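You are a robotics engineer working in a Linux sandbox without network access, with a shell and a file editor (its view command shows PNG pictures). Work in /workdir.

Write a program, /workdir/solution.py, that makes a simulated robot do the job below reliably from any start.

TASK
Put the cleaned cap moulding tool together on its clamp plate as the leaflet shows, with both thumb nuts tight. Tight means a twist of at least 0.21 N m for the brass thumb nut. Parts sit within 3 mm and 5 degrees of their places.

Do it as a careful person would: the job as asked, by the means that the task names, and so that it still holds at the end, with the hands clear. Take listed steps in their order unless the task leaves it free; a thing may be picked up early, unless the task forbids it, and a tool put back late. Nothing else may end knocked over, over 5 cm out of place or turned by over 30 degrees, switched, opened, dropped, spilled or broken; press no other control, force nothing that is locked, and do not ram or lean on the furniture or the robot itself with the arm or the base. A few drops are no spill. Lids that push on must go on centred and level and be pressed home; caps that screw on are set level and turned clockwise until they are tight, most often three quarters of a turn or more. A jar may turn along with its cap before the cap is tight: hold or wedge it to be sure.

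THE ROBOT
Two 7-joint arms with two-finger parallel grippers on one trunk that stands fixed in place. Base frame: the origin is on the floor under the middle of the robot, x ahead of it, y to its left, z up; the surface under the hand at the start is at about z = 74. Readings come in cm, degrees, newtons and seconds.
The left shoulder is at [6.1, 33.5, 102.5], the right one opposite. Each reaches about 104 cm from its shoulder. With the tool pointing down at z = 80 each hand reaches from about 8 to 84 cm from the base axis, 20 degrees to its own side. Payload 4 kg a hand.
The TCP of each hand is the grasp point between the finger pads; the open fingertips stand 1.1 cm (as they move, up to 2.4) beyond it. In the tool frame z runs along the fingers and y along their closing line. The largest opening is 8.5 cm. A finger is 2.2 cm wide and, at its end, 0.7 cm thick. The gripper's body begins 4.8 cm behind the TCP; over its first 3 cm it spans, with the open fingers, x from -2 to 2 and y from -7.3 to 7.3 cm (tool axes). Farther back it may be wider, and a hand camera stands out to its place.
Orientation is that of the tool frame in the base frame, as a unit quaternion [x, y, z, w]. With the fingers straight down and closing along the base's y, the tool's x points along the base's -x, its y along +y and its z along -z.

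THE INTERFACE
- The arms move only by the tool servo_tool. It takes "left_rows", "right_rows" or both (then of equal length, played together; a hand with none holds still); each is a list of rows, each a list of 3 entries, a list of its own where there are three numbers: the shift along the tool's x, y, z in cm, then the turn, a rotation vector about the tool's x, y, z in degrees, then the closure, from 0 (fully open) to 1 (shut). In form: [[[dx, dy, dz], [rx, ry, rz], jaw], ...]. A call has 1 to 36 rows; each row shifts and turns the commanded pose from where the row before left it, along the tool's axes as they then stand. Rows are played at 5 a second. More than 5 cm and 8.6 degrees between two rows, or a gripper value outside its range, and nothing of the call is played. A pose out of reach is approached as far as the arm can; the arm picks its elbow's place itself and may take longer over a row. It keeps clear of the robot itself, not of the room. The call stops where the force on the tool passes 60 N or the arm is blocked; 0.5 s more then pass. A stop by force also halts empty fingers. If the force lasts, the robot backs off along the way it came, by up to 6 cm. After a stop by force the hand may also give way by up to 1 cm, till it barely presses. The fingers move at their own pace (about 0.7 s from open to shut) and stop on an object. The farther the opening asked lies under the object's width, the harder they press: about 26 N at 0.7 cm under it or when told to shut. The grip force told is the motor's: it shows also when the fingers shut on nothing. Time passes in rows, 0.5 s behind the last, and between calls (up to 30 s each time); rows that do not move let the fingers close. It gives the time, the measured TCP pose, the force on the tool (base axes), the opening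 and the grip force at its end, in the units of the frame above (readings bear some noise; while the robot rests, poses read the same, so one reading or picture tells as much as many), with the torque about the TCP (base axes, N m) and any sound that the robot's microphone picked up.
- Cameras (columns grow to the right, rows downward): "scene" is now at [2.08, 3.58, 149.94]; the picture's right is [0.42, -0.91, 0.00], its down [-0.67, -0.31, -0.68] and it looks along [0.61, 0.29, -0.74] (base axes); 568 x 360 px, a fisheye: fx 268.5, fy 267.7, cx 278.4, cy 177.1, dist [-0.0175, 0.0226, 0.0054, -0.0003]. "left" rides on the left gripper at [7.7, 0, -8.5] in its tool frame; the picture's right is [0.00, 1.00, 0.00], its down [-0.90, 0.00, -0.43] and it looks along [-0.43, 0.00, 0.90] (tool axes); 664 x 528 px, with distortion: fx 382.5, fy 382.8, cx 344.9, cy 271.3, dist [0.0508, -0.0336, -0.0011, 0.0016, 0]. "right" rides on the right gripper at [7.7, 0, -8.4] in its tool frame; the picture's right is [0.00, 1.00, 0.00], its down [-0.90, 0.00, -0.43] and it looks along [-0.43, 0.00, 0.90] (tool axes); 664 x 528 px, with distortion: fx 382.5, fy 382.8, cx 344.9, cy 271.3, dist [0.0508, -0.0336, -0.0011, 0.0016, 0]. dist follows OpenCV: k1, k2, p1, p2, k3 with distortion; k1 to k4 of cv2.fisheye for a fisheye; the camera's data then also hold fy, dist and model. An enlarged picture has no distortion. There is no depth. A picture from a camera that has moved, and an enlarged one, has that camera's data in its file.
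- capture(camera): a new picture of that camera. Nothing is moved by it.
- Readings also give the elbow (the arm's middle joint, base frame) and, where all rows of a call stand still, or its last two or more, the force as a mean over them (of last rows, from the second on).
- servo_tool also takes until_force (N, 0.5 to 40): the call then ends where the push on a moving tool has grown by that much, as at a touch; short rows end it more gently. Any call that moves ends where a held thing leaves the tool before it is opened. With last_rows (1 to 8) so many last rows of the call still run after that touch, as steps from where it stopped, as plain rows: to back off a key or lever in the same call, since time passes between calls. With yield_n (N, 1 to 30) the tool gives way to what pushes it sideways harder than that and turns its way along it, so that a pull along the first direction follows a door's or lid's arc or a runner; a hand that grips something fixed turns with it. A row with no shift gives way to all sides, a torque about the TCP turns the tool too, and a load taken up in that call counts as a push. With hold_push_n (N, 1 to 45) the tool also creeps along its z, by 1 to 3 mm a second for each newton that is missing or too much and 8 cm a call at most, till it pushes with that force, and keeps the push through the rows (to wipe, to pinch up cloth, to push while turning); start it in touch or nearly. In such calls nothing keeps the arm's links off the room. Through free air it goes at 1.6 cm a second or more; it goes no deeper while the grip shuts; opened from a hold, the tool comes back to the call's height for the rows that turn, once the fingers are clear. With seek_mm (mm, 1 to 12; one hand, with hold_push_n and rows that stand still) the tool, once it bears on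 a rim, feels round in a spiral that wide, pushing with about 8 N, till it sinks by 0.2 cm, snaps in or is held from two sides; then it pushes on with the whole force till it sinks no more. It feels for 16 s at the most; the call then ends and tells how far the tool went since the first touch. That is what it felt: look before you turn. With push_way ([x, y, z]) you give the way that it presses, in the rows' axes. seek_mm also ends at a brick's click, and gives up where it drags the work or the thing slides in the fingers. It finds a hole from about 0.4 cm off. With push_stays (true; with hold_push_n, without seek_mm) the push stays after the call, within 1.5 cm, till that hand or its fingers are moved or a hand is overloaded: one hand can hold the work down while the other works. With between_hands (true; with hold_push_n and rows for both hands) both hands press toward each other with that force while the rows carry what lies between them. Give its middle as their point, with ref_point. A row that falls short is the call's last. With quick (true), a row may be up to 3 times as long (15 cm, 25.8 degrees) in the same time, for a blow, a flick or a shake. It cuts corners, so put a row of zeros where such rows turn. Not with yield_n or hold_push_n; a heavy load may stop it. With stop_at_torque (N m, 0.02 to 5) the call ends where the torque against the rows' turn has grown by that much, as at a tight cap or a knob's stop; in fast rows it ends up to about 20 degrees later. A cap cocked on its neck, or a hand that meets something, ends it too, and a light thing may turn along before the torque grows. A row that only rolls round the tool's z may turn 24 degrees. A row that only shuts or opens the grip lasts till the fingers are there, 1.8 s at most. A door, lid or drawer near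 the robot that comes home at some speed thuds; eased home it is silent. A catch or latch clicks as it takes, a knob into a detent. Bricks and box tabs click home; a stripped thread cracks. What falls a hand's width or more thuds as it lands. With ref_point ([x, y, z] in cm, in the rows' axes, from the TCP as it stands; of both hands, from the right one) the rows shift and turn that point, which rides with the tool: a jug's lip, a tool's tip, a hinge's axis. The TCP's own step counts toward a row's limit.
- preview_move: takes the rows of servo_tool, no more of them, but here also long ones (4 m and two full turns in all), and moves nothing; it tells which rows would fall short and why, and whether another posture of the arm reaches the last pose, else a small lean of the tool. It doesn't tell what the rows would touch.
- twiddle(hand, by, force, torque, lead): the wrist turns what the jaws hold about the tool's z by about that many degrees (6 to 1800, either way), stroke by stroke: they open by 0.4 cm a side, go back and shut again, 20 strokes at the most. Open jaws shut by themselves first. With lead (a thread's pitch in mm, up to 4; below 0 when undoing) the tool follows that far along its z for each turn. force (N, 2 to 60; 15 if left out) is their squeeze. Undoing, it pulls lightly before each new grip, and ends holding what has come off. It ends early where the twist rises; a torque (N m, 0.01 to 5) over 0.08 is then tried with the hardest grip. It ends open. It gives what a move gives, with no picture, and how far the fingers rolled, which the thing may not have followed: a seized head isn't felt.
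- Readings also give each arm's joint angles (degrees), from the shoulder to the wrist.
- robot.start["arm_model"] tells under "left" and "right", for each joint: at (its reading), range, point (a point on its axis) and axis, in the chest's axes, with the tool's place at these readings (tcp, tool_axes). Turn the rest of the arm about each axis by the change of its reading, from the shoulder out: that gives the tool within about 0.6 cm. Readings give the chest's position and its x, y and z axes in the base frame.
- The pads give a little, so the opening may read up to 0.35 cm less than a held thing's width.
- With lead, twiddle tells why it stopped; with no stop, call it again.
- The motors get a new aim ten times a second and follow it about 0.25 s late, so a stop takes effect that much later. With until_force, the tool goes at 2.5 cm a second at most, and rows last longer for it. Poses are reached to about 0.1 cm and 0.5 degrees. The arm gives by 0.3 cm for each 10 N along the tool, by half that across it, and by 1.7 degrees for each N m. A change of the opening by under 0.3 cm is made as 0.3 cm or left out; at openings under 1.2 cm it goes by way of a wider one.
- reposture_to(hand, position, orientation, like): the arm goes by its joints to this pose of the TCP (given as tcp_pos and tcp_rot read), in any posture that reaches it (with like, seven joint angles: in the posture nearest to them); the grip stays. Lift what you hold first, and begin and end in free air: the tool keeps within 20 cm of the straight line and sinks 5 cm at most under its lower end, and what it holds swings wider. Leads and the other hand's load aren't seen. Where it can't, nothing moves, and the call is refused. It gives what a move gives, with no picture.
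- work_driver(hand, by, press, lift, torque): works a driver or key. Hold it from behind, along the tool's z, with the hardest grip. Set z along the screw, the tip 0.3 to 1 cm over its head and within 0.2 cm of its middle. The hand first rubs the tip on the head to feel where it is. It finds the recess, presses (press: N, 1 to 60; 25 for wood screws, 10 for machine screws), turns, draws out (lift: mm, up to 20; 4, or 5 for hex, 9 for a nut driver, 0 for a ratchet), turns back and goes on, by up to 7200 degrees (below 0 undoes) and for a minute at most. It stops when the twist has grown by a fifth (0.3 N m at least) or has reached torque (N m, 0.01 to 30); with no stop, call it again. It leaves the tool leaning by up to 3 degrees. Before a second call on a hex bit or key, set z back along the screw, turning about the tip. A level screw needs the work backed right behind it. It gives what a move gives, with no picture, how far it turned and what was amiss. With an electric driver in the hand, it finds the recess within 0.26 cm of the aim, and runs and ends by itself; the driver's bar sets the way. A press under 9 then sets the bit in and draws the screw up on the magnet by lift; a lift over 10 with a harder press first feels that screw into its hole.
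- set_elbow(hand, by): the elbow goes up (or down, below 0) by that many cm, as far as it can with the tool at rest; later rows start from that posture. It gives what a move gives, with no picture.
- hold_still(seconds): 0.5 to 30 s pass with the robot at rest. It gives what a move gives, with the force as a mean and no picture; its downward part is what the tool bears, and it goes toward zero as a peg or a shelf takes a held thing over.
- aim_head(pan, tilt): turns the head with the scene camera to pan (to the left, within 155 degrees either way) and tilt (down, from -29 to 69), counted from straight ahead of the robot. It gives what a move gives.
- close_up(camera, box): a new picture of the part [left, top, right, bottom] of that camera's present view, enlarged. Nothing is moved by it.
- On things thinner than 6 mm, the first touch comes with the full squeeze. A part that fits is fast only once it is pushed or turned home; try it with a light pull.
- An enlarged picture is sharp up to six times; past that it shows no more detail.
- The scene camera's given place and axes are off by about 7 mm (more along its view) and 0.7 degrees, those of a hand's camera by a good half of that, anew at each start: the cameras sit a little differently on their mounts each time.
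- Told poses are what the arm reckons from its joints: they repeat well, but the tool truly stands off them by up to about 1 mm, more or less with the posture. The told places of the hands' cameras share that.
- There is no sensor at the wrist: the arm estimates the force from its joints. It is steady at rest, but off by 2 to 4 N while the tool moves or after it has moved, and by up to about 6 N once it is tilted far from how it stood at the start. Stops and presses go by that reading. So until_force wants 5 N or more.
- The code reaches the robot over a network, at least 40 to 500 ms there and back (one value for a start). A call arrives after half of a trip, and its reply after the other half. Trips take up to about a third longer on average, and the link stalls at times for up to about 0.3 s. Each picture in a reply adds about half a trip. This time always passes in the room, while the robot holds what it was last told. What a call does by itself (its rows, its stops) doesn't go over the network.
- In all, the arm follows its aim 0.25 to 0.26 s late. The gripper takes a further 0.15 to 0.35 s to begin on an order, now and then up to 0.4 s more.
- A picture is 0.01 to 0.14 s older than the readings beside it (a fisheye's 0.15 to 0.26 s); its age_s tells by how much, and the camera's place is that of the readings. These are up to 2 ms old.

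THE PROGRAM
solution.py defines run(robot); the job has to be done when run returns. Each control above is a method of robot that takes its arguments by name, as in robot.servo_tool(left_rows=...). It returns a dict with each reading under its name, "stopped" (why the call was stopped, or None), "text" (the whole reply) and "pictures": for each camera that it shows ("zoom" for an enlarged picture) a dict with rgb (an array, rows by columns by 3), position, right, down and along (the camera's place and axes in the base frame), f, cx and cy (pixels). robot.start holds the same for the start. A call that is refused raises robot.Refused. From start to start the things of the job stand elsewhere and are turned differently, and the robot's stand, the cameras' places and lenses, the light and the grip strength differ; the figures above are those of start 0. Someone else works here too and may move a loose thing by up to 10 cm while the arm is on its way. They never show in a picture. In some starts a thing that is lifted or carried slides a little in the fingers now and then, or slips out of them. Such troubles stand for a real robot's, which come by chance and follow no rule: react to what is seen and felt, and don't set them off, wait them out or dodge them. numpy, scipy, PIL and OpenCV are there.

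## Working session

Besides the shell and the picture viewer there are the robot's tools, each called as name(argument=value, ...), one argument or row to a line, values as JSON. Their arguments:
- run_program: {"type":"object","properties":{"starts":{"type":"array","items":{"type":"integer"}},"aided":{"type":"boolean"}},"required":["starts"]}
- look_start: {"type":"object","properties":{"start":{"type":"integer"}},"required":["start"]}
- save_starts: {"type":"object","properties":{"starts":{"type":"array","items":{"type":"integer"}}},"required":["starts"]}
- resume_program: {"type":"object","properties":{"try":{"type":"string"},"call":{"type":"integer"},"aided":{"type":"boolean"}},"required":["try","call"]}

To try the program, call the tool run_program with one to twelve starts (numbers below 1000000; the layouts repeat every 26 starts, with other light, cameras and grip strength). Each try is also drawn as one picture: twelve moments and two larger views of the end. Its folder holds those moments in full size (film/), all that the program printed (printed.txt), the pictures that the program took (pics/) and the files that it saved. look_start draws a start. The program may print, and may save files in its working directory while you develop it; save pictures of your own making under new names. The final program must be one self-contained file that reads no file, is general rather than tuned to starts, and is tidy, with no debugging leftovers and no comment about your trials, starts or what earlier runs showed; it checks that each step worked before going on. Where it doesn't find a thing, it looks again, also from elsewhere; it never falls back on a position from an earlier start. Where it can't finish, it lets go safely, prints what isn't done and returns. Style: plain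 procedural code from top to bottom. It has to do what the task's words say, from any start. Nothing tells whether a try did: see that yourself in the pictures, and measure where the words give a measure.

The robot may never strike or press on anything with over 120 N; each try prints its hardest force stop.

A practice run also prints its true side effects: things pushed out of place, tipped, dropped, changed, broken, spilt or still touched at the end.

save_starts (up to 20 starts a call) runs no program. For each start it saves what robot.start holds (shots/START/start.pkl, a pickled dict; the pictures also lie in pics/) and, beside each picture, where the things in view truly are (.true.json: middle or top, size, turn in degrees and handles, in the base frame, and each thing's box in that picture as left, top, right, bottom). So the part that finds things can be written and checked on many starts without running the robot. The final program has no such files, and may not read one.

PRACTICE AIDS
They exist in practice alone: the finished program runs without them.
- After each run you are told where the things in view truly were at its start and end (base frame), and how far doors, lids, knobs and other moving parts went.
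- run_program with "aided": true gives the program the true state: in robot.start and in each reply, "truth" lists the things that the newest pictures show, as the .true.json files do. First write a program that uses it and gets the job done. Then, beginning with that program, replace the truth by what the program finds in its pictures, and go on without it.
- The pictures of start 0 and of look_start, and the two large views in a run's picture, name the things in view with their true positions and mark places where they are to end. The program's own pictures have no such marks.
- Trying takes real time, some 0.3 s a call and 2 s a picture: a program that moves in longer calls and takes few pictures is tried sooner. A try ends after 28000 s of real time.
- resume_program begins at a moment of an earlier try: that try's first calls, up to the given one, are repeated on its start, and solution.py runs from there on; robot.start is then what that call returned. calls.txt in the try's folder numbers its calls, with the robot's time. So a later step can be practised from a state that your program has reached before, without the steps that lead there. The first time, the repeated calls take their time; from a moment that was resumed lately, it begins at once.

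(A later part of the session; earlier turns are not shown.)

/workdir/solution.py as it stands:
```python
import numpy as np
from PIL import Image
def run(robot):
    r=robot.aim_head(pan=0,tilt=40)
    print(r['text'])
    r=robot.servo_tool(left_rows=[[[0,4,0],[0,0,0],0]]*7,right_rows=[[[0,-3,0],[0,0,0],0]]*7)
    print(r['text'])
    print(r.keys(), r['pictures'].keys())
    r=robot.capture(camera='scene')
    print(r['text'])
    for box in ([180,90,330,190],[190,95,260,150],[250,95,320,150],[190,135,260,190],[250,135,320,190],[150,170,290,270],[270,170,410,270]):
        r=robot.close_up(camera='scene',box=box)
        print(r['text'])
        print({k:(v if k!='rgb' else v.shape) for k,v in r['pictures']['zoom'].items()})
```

View /tmp/m0.png

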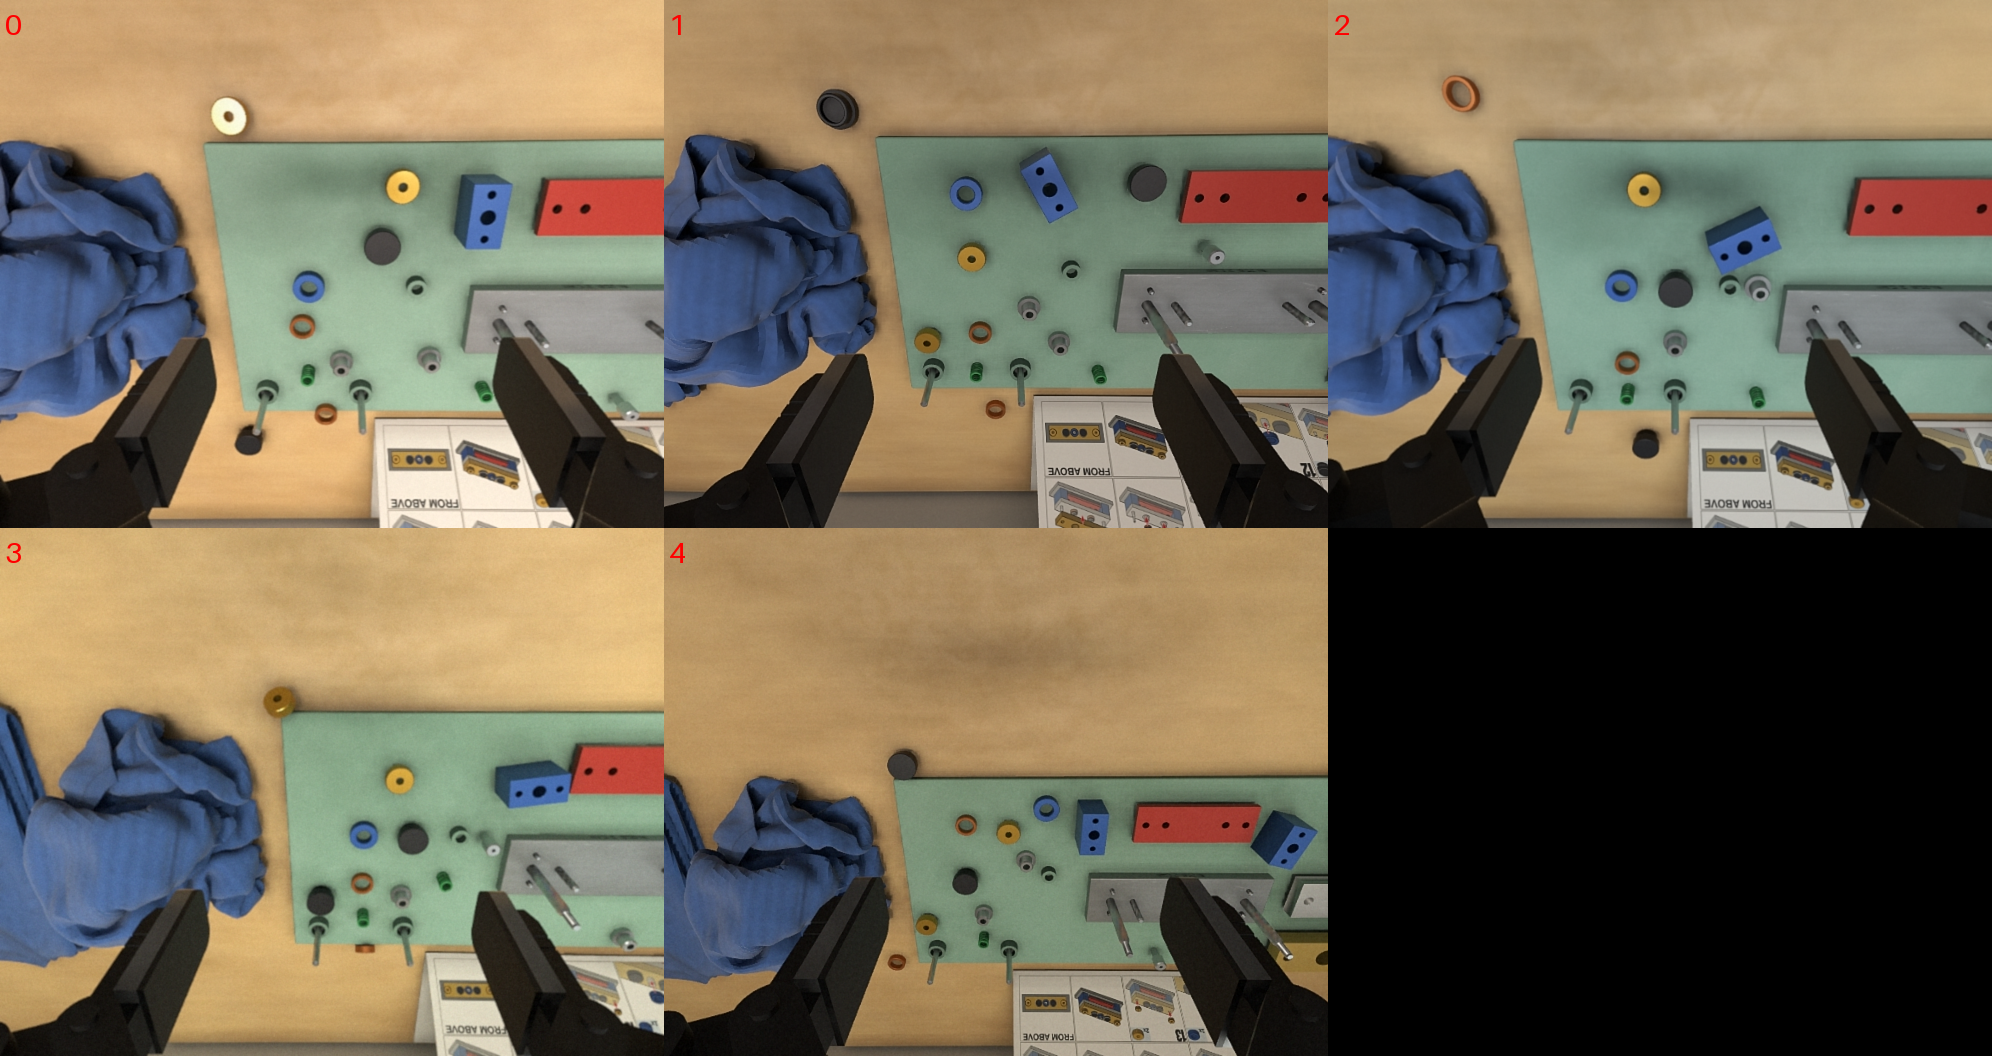

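View /tmp/m1.png

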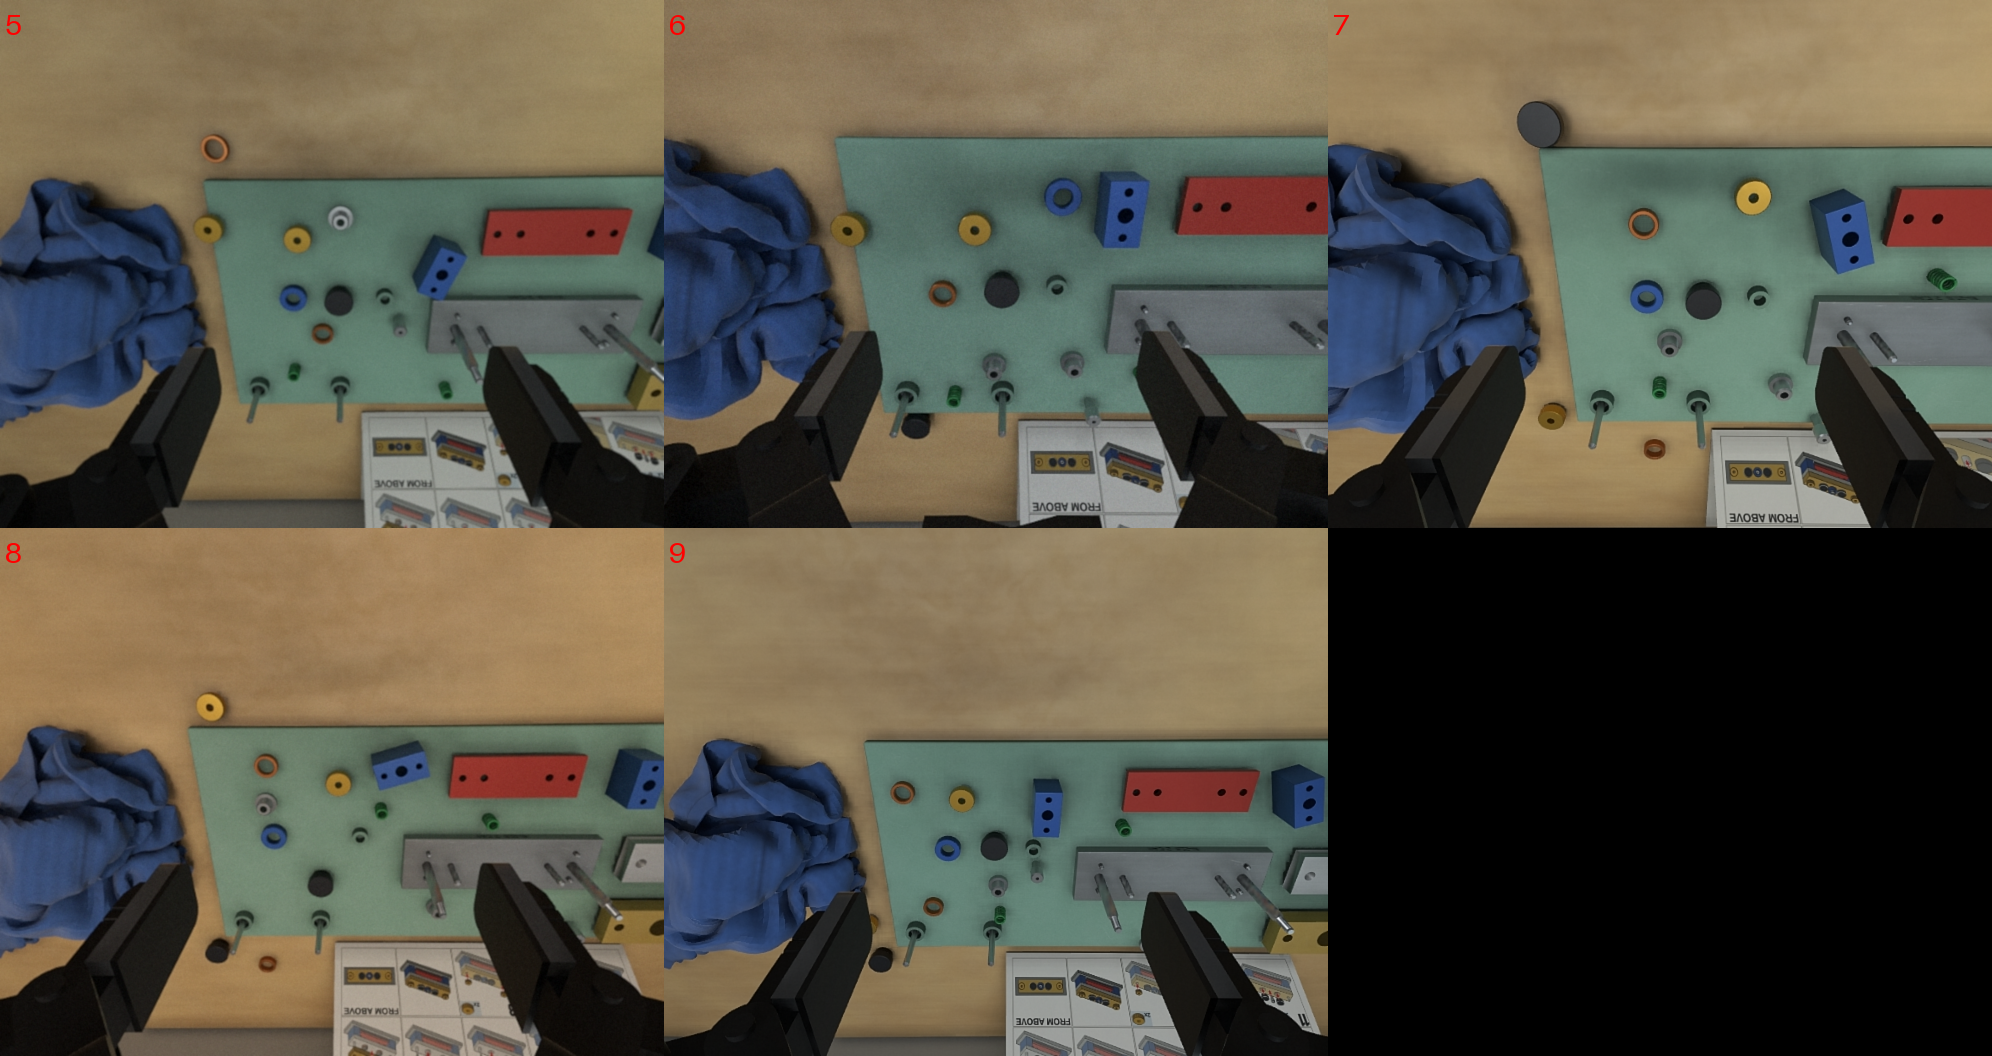

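View /tmp/m2.png

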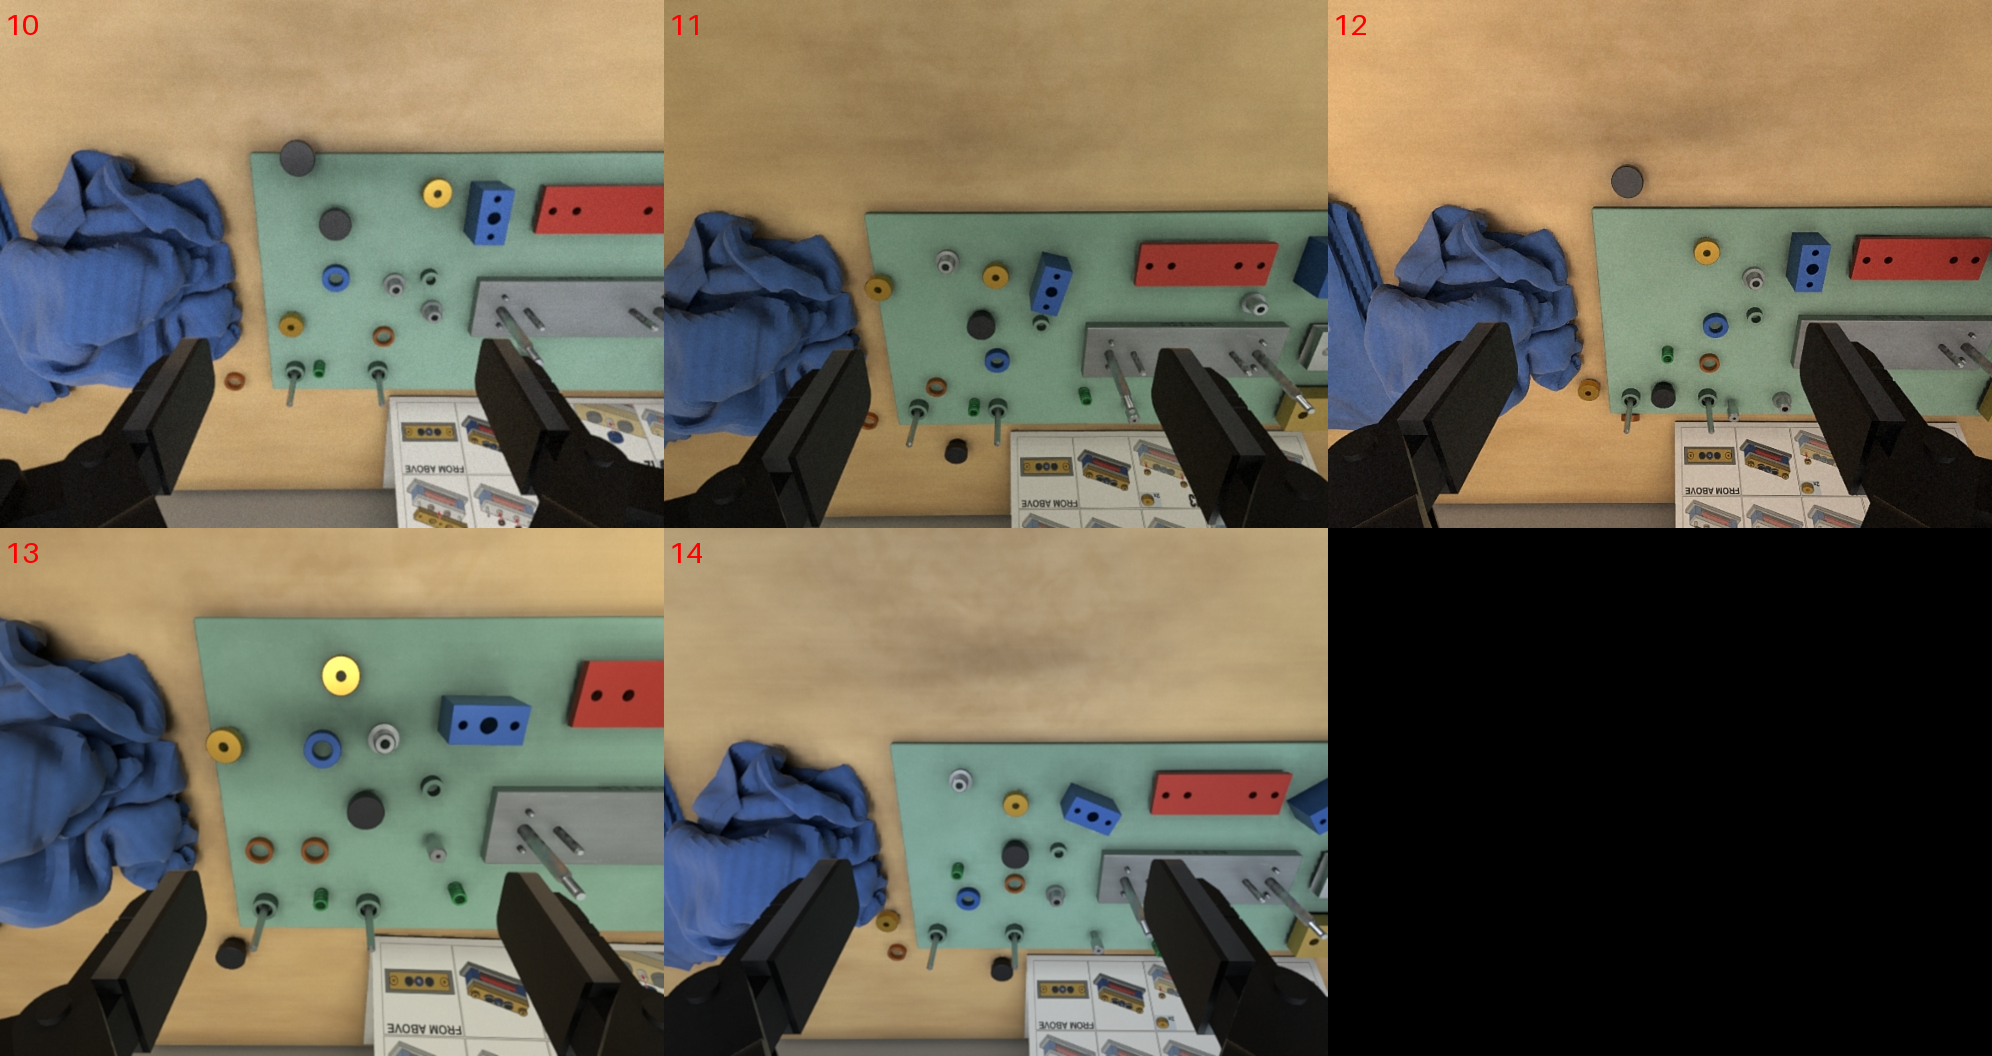

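View /tmp/m3.png

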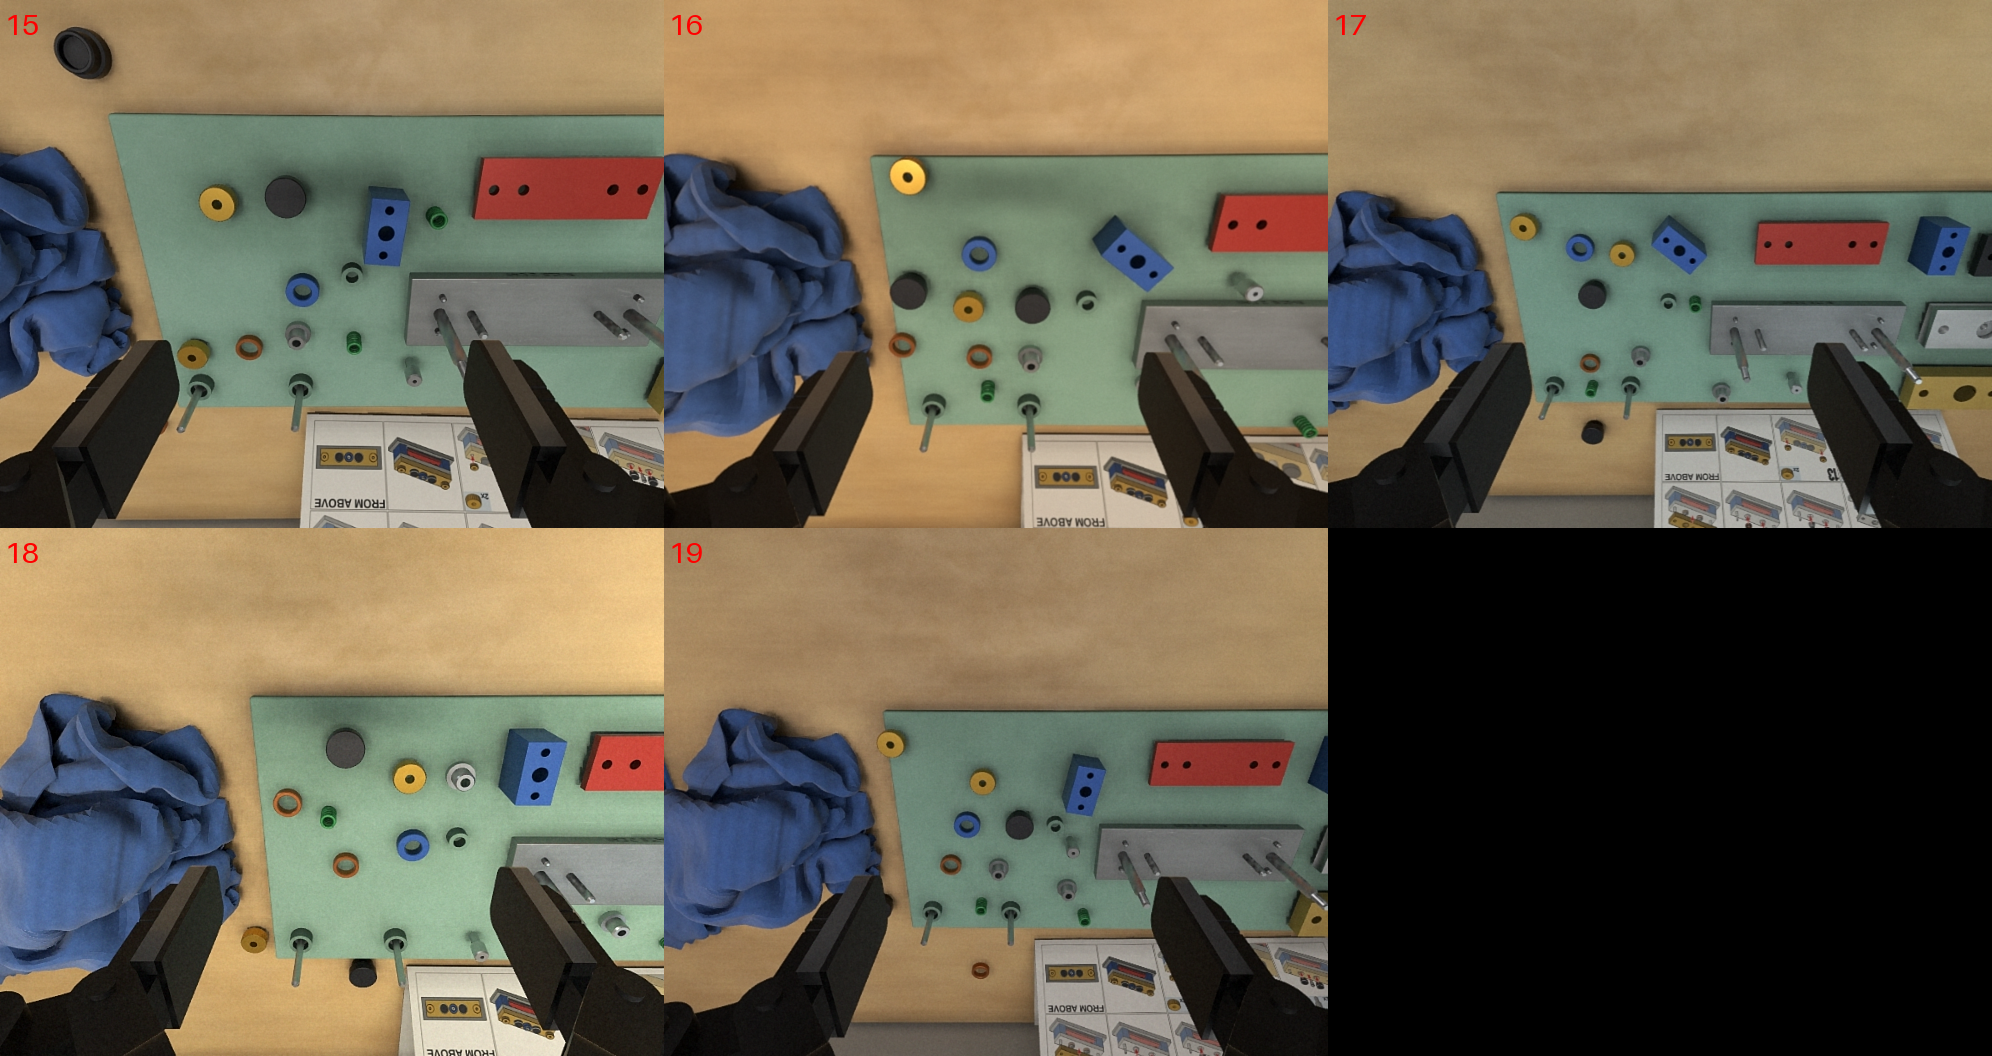

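```bash
mkdir -p /workdir/dev; cd /workdir/dev; cat > lib0.py <<'EOF'
import numpy as np, cv2, pickle
from scipy.spatial.transform import Rotation as Rot
DOWN=np.diag([-1.,1,-1])
def frame(p,R=np.eye(3)):
    T=np.eye(4);T[:3,:3]=R;T[:3,3]=p;return T
def rz(a): return Rot.from_euler('z',a,degrees=True).as_matrix()
def ry(a): return Rot.from_euler('y',a,degrees=True).as_matrix()
def rx(a): return Rot.from_euler('x',a,degrees=True).as_matrix()
def hand_rot(yaw,tilt=0): return rz(yaw)@DOWN@ry(tilt)
def tcp(r,h): return frame(r[h+'_tcp_pos'],Rot.from_quat(r[h+'_tcp_rot']).as_matrix())
class S: pass
def init(robot):
    S.robot=robot;S.last=robot.start;S.cmd={h:tcp(robot.start,h) for h in('left','right')};S.jaw={'left':0.,'right':0.};S.log=[]
    S.yaw={'left':0,'right':0};S.tilt={'left':0,'right':0}
def play(h,Ts,jaw=None,**kw):
    if jaw is not None:S.jaw[h]=jaw
    for i in range(0,len(Ts),36):
        rows=[];A=S.cmd[h]
        for B in Ts[i:i+36]:
            D=np.linalg.inv(A)@B
            rows.append([D[:3,3].tolist(),Rot.from_matrix(D[:3,:3]).as_rotvec(degrees=True).tolist(),S.jaw[h]]);A=B
        r=S.robot.servo_tool(**{h+'_rows':rows},**kw);S.last=r;S.cmd[h]=A
        if r['stopped']:
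            print('STOP',r['stopped']);S.cmd[h]=tcp(r,h);break
    return r
def go(h,p,yaw=None,tilt=None,jaw=None,step=3.,**kw):
    y0,t0=S.yaw[h],S.tilt[h]
    yaw=y0 if yaw is None else yaw;tilt=t0 if tilt is None else tilt
    p0=S.cmd[h][:3,3];p=np.array(p,float)
    n=max(1,int(np.ceil(max(np.linalg.norm(p-p0)/step,np.hypot(yaw-y0,tilt-t0)/7.5))))
    Ts=[frame(p0+(p-p0)*s,hand_rot(y0+(yaw-y0)*s,t0+(tilt-t0)*s)) for s in np.arange(1,n+1)/n]
    S.yaw[h],S.tilt[h]=yaw,tilt
    r=play(h,Ts+[Ts[-1]],jaw,**kw)
    M=tcp(r,h);D=np.linalg.inv(Ts[-1])@M
    print(h,'go',p.round(2),yaw,tilt,'err',(M[:3,3]-p).round(2),Rot.from_matrix(D[:3,:3]).as_rotvec(degrees=True).round(2),'F',r[h+'_ft_force'],'J',r[h+'_joint angles'],'gap',r[h+'_finger_gap'],'t',r['time'])
    return r
def snap(h,tag,box=None):
    r=S.robot.capture(camera=h) if box is None else S.robot.close_up(camera=h,box=[int(b) for b in box])
    p=r['pictures'][h if box is None else 'zoom']
    S.log.append(dict(tag=tag,hand=h,pic=p,reply={k:v for k,v in r.items() if k!='pictures'},last={k:v for k,v in S.last.items() if k not in('pictures','arm_model')}))
    return p
def save(): pickle.dump(S.log,open('log.pkl','wb'))
def project(p,X):
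    d=np.asarray(X,float)-p['position'];z=d@p['along']
    return np.stack([p['cx']+p['f']*(d@p['right'])/z,p['cy']+p['f']*(d@p['down'])/z],-1)
def zoom_at(h,tag,X,rad):
    T=tcp(S.last,h)
    p=dict(position=T[:3,:3]@[7.7,0,-8.45]+T[:3,3],right=T[:3,1],down=T[:3,:3]@[-.9025,0,-.4308],along=T[:3,:3]@[-.4308,0,.9025],f=382.5,cx=345,cy=271)
    u=project(p,X);s=382.5*rad/((np.array(X)-p['position'])@p['along'])
    return snap(h,tag,[max(0,u[0]-s),max(0,u[1]-s),min(663,u[0]+s),min(527,u[1]+s)])
EOF
cat > e1.py <<'EOF'
def run(robot):
    init(robot)
    go('left',[45,35,105],0,0)
    h='right'
    # top-ish and oblique views of the small parts
    go(h,[60,-22,92],0,0); snap(h,'a')
    for n,X,rad in (('cav',[55.7,-18.2,76.2],2.8),('ring',[60.4,-25.3,75.7],2.5),('strip',[65.2,-26.2,75.6],2.3),('core',[69.8,-22.1,76.2],2.3),('cup',[60.4,-14.5,75.6],2.)):
        zoom_at(h,n,X,rad)
    go(h,[58,-22,86],0,40); snap(h,'b')
    for n,X,rad in (('cav',[55.7,-18.2,76.2],2.8),('ring',[60.4,-25.3,75.7],2.5),('strip',[65.2,-26.2,75.6],2.3),('core',[69.8,-22.1,76.2],2.3),('spring',[71.2,-25.8,76.3],2.),('pin',[74,-19.9,78.4],4.)):
        try: zoom_at(h,n,X,rad)
        except Exception as e: print(n,e)
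    go(h,[58,-22,100],0,0)
    go(h,[70,3,100],0,0); snap(h,'c'); zoom_at(h,'clamp',[65,3,78],14); zoom_at(h,'clampL',[65,11,78],7)
    go(h,[65,-5,98],-90,0); snap(h,'d')
    go(h,[60,3,100],-180,0); snap(h,'e'); zoom_at(h,'clamp',[65,3,78],14)
    go(h,[65,3,98],-270,0); snap(h,'f')
    go(h,[50,-25,100],0,0)
    h='left'
    go(h,[68,28.5,96],0,0); snap(h,'g'); zoom_at(h,'coreplate',[63.2,28.5,77],11)
    go(h,[78,28.5,96],0,0); snap(h,'h'); zoom_at(h,'cavplate',[73,28.5,77],11)
    go(h,[60,28.5,96],0,0); snap(h,'i'); zoom_at(h,'ejplate',[53.7,28.5,77],8)
    save()
EOF
cat lib0.py e1.py > ../solution.py
```

```text
(no output)
```

run_program(
  starts=[0],
)

```text
start 0: the program ran to its end; ended at 55 s after 39 calls; force stops 0; side effects: none; picture: runs/004_start0/film.png
truly, at the start (base frame, cm): ejector plate middle [53.7, 28.5, 76.5], turned -90.0 degrees; retainer plate middle [52.2, 3.0, 76.4], turned -90.0 degrees; core plate middle [63.2, 28.5, 76.8], turned -90.0 degrees; cavity plate middle [73.0, 28.5, 77.0], turned -90.0 degrees; riser block middle [52.2, 15.8, 77.2], turned -90.0 degrees; ejector pin middle [74.0, -19.9, 78.4], turned -90.0 degrees; return spring middle [73.5, -6.0, 76.3], turned -150.0 degrees; core insert middle [69.3, -12.4, 76.2], turned -26.0 degrees; stripper ring middle [65.2, -26.2, 75.6], turned -91.0 degrees; cavity insert middle [55.7, -18.2, 76.2], turned 0.0 degrees; riser block middle [52.2, -9.8, 77.2], turned -90.0 degrees; ejector pin middle [74.0, -30.7, 78.4], turned -90.0 degrees; return spring middle [71.2, -25.8, 76.3], turned 161.0 degrees; core insert middle [69.8, -22.1, 76.2], turned 2.0 degrees; stripper ring middle [77.6, -24.0, 75.6], turned 26.0 degrees; cavity insert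 middle [82.4, -33.7, 75.0], turned -33.0 degrees
truly, at the end (base frame, cm): ejector plate middle [53.7, 28.5, 76.5], turned -90.0 degrees; retainer plate middle [52.2, 3.0, 76.4], turned -90.0 degrees; core plate middle [63.2, 28.5, 76.8], turned -90.0 degrees; cavity plate middle [73.0, 28.5, 77.0], turned -90.0 degrees; riser block middle [52.2, 15.8, 77.2], turned -90.0 degrees; ejector pin middle [74.0, -19.9, 78.4], turned -90.0 degrees; return spring middle [73.5, -6.0, 76.3], turned -150.0 degrees; core insert middle [69.3, -12.4, 76.2], turned -26.0 degrees; stripper ring middle [65.2, -26.2, 75.6], turned -91.0 degrees; cavity insert middle [55.7, -18.2, 76.2], turned 0.0 degrees; riser block middle [52.2, -9.8, 77.2], turned -90.0 degrees; ejector pin middle [74.0, -30.7, 78.4], turned -90.0 degrees; return spring middle [71.2, -25.8, 76.3], turned 161.0 degrees; core insert middle [69.8, -22.1, 76.2], turned 2.0 degrees; stripper ring middle [77.6, -24.0, 75.6], turned 26.0 degrees; cavity insert middle [82.4, -33.7, 75.0], turned -33.0 degrees
left go [ 45.  35. 105.] 0 0 err [-0.03 -0.04  0.04] [ 0.    0.   -0.11] F [0.3, -1.1, 0.8] J [-27.1, 14.1, -30.7, 91.6, 7.3, 76.3, 175.3] gap 8.52 t 2.4
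right go [ 60. -22.  92.] 0 0 err [ 0.01 -0.02  0.  ] [ 0.    0.   -0.11] F [0.7, 0.7, -0.9] J [-12.1, 47.3, -47.9, 73.4, 34.6, 73.8, 144.4] gap 8.52 t 4.5
right go [ 58. -22.  86.] 0 40 err [ 0.22 -0.02  0.78] [-0.08 -4.83  0.22] F [0.7, 0.9, 0.8] J [3.3, 73.0, -30.0, 26.2, 18.3, 117.6, 161.6] gap 8.52 t 10.3
core 550 is not a number from 0 to 528
spring 588 is not a number from 0 to 528
pin 646 is not a number from 0 to 528
right go [ 58. -22. 100.] 0 0 err [-1.04 -0.07  0.69] [ 0.   -5.16  0.  ] F [1.0, 1.3, -1.3] J [-8.5, 31.5, -36.0, 77.6, 20.9, 72.1, 151.7] gap 8.52 t 16.1
right go [ 70.   3. 100.] 0 0 err [-2.56 -3.22  1.51] [-0.11 -5.16 -0.11] F [-0.9, 0.2, 0.2] J [29.0, 66.1, -27.2, 1.1, 29.6, 108.4, 151.5] gap 8.52 t 19.4
right go [65. -5. 98.] -90 0 err [-2.37 -3.24  1.15] [-5.19  0.32  0.24] F [1.0, 1.4, -0.2] J [19.0, 42.5, -12.6, 55.1, 10.9, 78.5, 60.0] gap 8.52 t 24.7
right go [ 60.   3. 100.] -180 0 err [-2.58 -3.26  0.7 ] [-0.    5.16  0.23] F [-1.9, 0.2, -0.8] J [36.6, 40.5, 6.5, 55.0, -1.5, 80.3, -31.9] gap 8.52 t 28.7
right go [65.  3. 98.] -270 0 err [-2.39 -3.2   1.1 ] [5.27 0.08 0.08] F [-0.4, 1.7, -2.1] J [39.2, 49.3, 23.9, 42.5, -15.8, 86.0, -113.5] gap 8.52 t 33.4
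right go [ 50. -25. 100.] 0 0 err [-2.51 -3.23 -0.19] [-0.23 -5.27  0.23] F [0.2, 2.4, -0.6] J [-21.4, 17.6, -36.7, 98.9, 13.0, 62.2, 160.7] gap 8.52 t 43.1
left go [68.  28.5 96. ] 0 0 err [ 0.05 -0.07 -0.01] [0. 0. 0.] F [-0.2, 0.4, -0.5] J [-5.4, 50.0, -26.0, 49.0, 19.7, 84.5, 166.0] gap 8.52 t 46.0
left go [78.  28.5 96. ] 0 0 err [-2.61 -0.1  -0.11] [ 0.   -0.46  0.  ] F [0.3, -1.0, 0.0] J [3.0, 69.2, -22.6, 4.5, 22.1, 106.2, 175.2] gap 8.52 t 49.8
left go [60.  28.5 96. ] 0 0 err [-2.66 -0.15 -0.29] [-0.11 -0.57  0.  ] F [-0.6, -0.7, -1.2] J [-11.7, 34.8, -28.9, 79.4, 17.4, 69.5, 161.2] gap 8.52 t 53.8
```

```bash
cd /workdir; d=$(ls -d runs/* | tail -1); ls $d; cat $d/printed.txt
```

```text
calls.txt
film
film.png
log.pkl
pics
printed.txt
solution.py
left go [ 45.  35. 105.] 0 0 err [-0.03 -0.04  0.04] [ 0.    0.   -0.11] F [0.3, -1.1, 0.8] J [-27.1, 14.1, -30.7, 91.6, 7.3, 76.3, 175.3] gap 8.52 t 2.4
right go [ 60. -22.  92.] 0 0 err [ 0.01 -0.02  0.  ] [ 0.    0.   -0.11] F [0.7, 0.7, -0.9] J [-12.1, 47.3, -47.9, 73.4, 34.6, 73.8, 144.4] gap 8.52 t 4.5
right go [ 58. -22.  86.] 0 40 err [ 0.22 -0.02  0.78] [-0.08 -4.83  0.22] F [0.7, 0.9, 0.8] J [3.3, 73.0, -30.0, 26.2, 18.3, 117.6, 161.6] gap 8.52 t 10.3
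core 550 is not a number from 0 to 528
spring 588 is not a number from 0 to 528
pin 646 is not a number from 0 to 528
right go [ 58. -22. 100.] 0 0 err [-1.04 -0.07  0.69] [ 0.   -5.16  0.  ] F [1.0, 1.3, -1.3] J [-8.5, 31.5, -36.0, 77.6, 20.9, 72.1, 151.7] gap 8.52 t 16.1
right go [ 70.   3. 100.] 0 0 err [-2.56 -3.22  1.51] [-0.11 -5.16 -0.11] F [-0.9, 0.2, 0.2] J [29.0, 66.1, -27.2, 1.1, 29.6, 108.4, 151.5] gap 8.52 t 19.4
right go [65. -5. 98.] -90 0 err [-2.37 -3.24  1.15] [-5.19  0.32  0.24] F [1.0, 1.4, -0.2] J [19.0, 42.5, -12.6, 55.1, 10.9, 78.5, 60.0] gap 8.52 t 24.7
right go [ 60.   3. 100.] -180 0 err [-2.58 -3.26  0.7 ] [-0.    5.16  0.23] F [-1.9, 0.2, -0.8] J [36.6, 40.5, 6.5, 55.0, -1.5, 80.3, -31.9] gap 8.52 t 28.7
right go [65.  3. 98.] -270 0 err [-2.39 -3.2   1.1 ] [5.27 0.08 0.08] F [-0.4, 1.7, -2.1] J [39.2, 49.3, 23.9, 42.5, -15.8, 86.0, -113.5] gap 8.52 t 33.4
right go [ 50. -25. 100.] 0 0 err [-2.51 -3.23 -0.19] [-0.23 -5.27  0.23] F [0.2, 2.4, -0.6] J [-21.4, 17.6, -36.7, 98.9, 13.0, 62.2, 160.7] gap 8.52 t 43.1
left go [68.  28.5 96. ] 0 0 err [ 0.05 -0.07 -0.01] [0. 0. 0.] F [-0.2, 0.4, -0.5] J [-5.4, 50.0, -26.0, 49.0, 19.7, 84.5, 166.0] gap 8.52 t 46.0
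left go [78.  28.5 96. ] 0 0 err [-2.61 -0.1  -0.11] [ 0.   -0.46  0.  ] F [0.3, -1.0, 0.0] J [3.0, 69.2, -22.6, 4.5, 22.1, 106.2, 175.2] gap 8.52 t 49.8
left go [60.  28.5 96. ] 0 0 err [-2.66 -0.15 -0.29] [-0.11 -0.57  0.  ] F [-0.6, -0.7, -1.2] J [-11.7, 34.8, -28.9, 79.4, 17.4, 69.5, 161.2] gap 8.52 t 53.8
```

```bash
cd /workdir/dev; cat > mont.py <<'EOF'
import sys,pickle,glob
from PIL import Image, ImageDraw
def mont(ims,path,cols=3,size=None,labels=None):
    ims=[Image.fromarray(i) if not isinstance(i,Image.Image) else i for i in ims]
    if size: ims=[i.resize((int(i.width*size/max(i.size)),int(i.height*size/max(i.size))),Image.LANCZOS) for i in ims]
    w=max(i.width for i in ims);h=max(i.height for i in ims)
    rows=(len(ims)+cols-1)//cols
    o=Image.new('RGB',(w*min(cols,len(ims)),h*rows))
    for k,i in enumerate(ims):
        i=i.copy()
        if labels: ImageDraw.Draw(i).text((3,3),str(labels[k]),fill='magenta',font_size=16)
        o.paste(i,((k%cols)*w,(k//cols)*h))
    o.save(path)
if __name__=='__main__':
    L=pickle.load(open(glob.glob(f'/workdir/runs/{sys.argv[1]}*/log.pkl')[0],'rb'))
    if len(sys.argv)==2:
        for i,l in enumerate(L): print(i,l['tag'],l['pic']['rgb'].shape,l['pic']['f'])
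    else:
        idx=eval('list('+sys.argv[2]+')')
        mont([L[i]['pic']['rgb'] for i in idx],'/tmp/a.png',int(sys.argv[3]) if len(sys.argv)>3 else 3,int(sys.argv[4]) if len(sys.argv)>4 else None,[f"{i} {L[i]['tag']}" for i in idx])
EOF
python3 mont.py 004; python3 mont.py 004 "[1,2,3,4,5,7,8,9]" 4 480
```

```text
0 a (528, 664, 3) 382.5
1 cav (524, 664, 3) 2229.3
2 ring (524, 664, 3) 2717.4
3 strip (524, 664, 3) 3180.4
4 core (524, 664, 3) 3353.2
5 cup (524, 664, 3) 3410.2
6 b (528, 664, 3) 382.5
7 cav (524, 664, 3) 2049.0
8 ring (524, 664, 3) 2275.6
9 strip (524, 664, 3) 2660.3
10 c (528, 664, 3) 382.5
11 clamp (524, 664, 3) 653.3
12 clampL (524, 664, 3) 1136.7
13 d (528, 664, 3) 382.5
14 e (528, 664, 3) 382.5
15 clamp (524, 664, 3) 679.3
16 f (528, 664, 3) 382.5
17 g (528, 664, 3) 382.5
18 coreplate (524, 664, 3) 688.7
19 h (528, 664, 3) 382.5
20 cavplate (524, 664, 3) 649.8
21 i (528, 664, 3) 382.5
22 ejplate (524, 664, 3) 870.4
```

View /tmp/a.png

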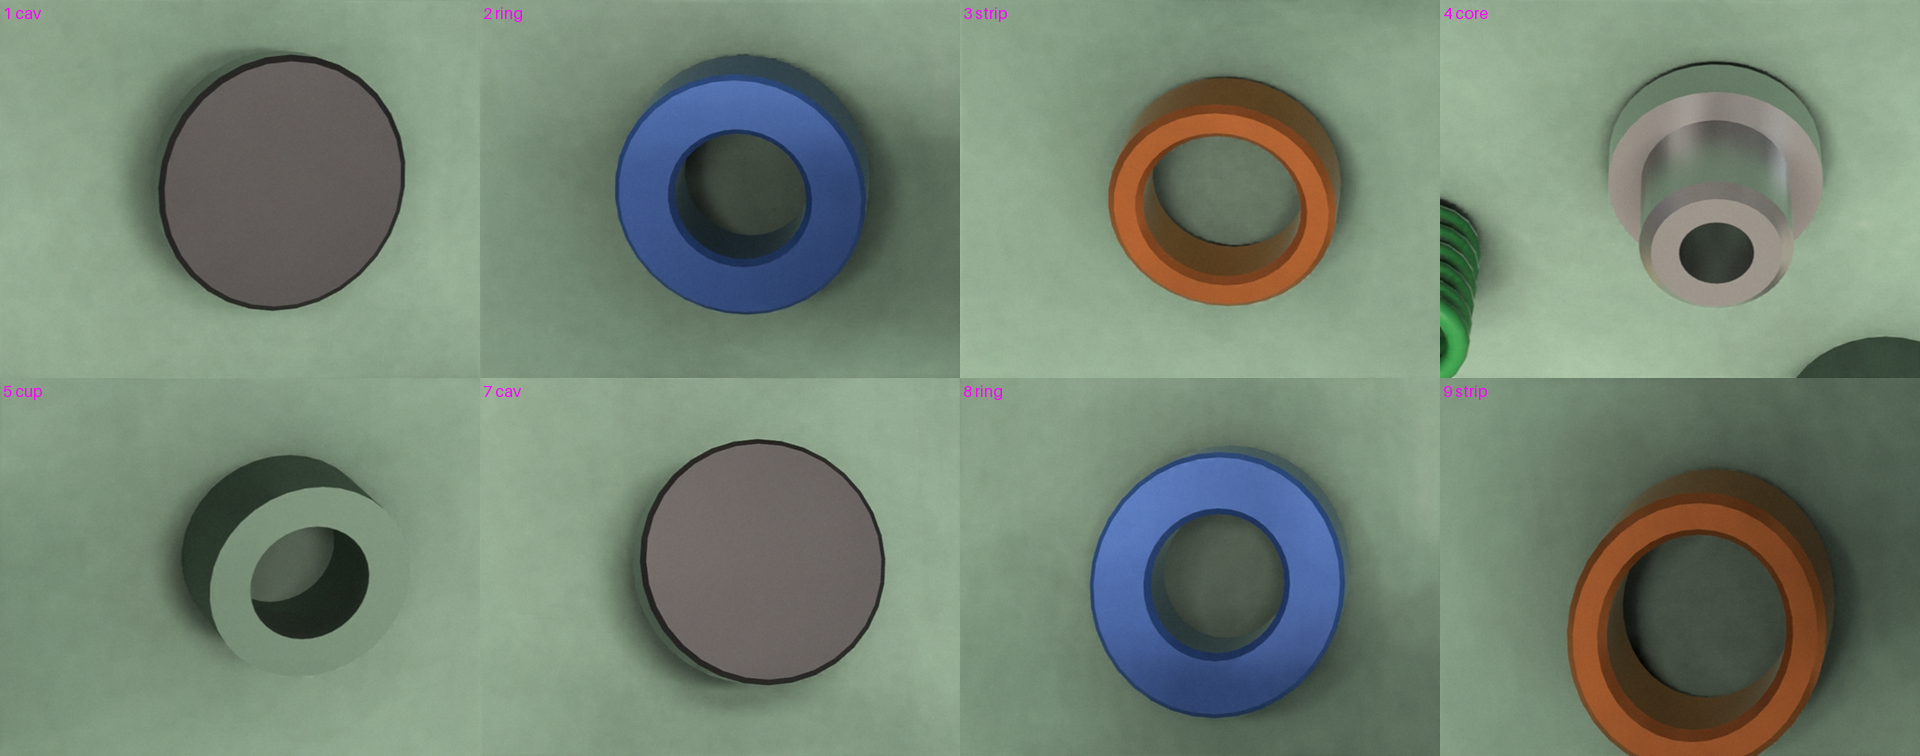

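```bash
cd /workdir/dev; python3 mont.py 004 "[11,12,15,18,20,22]" 3
```

```text
(no output)
```

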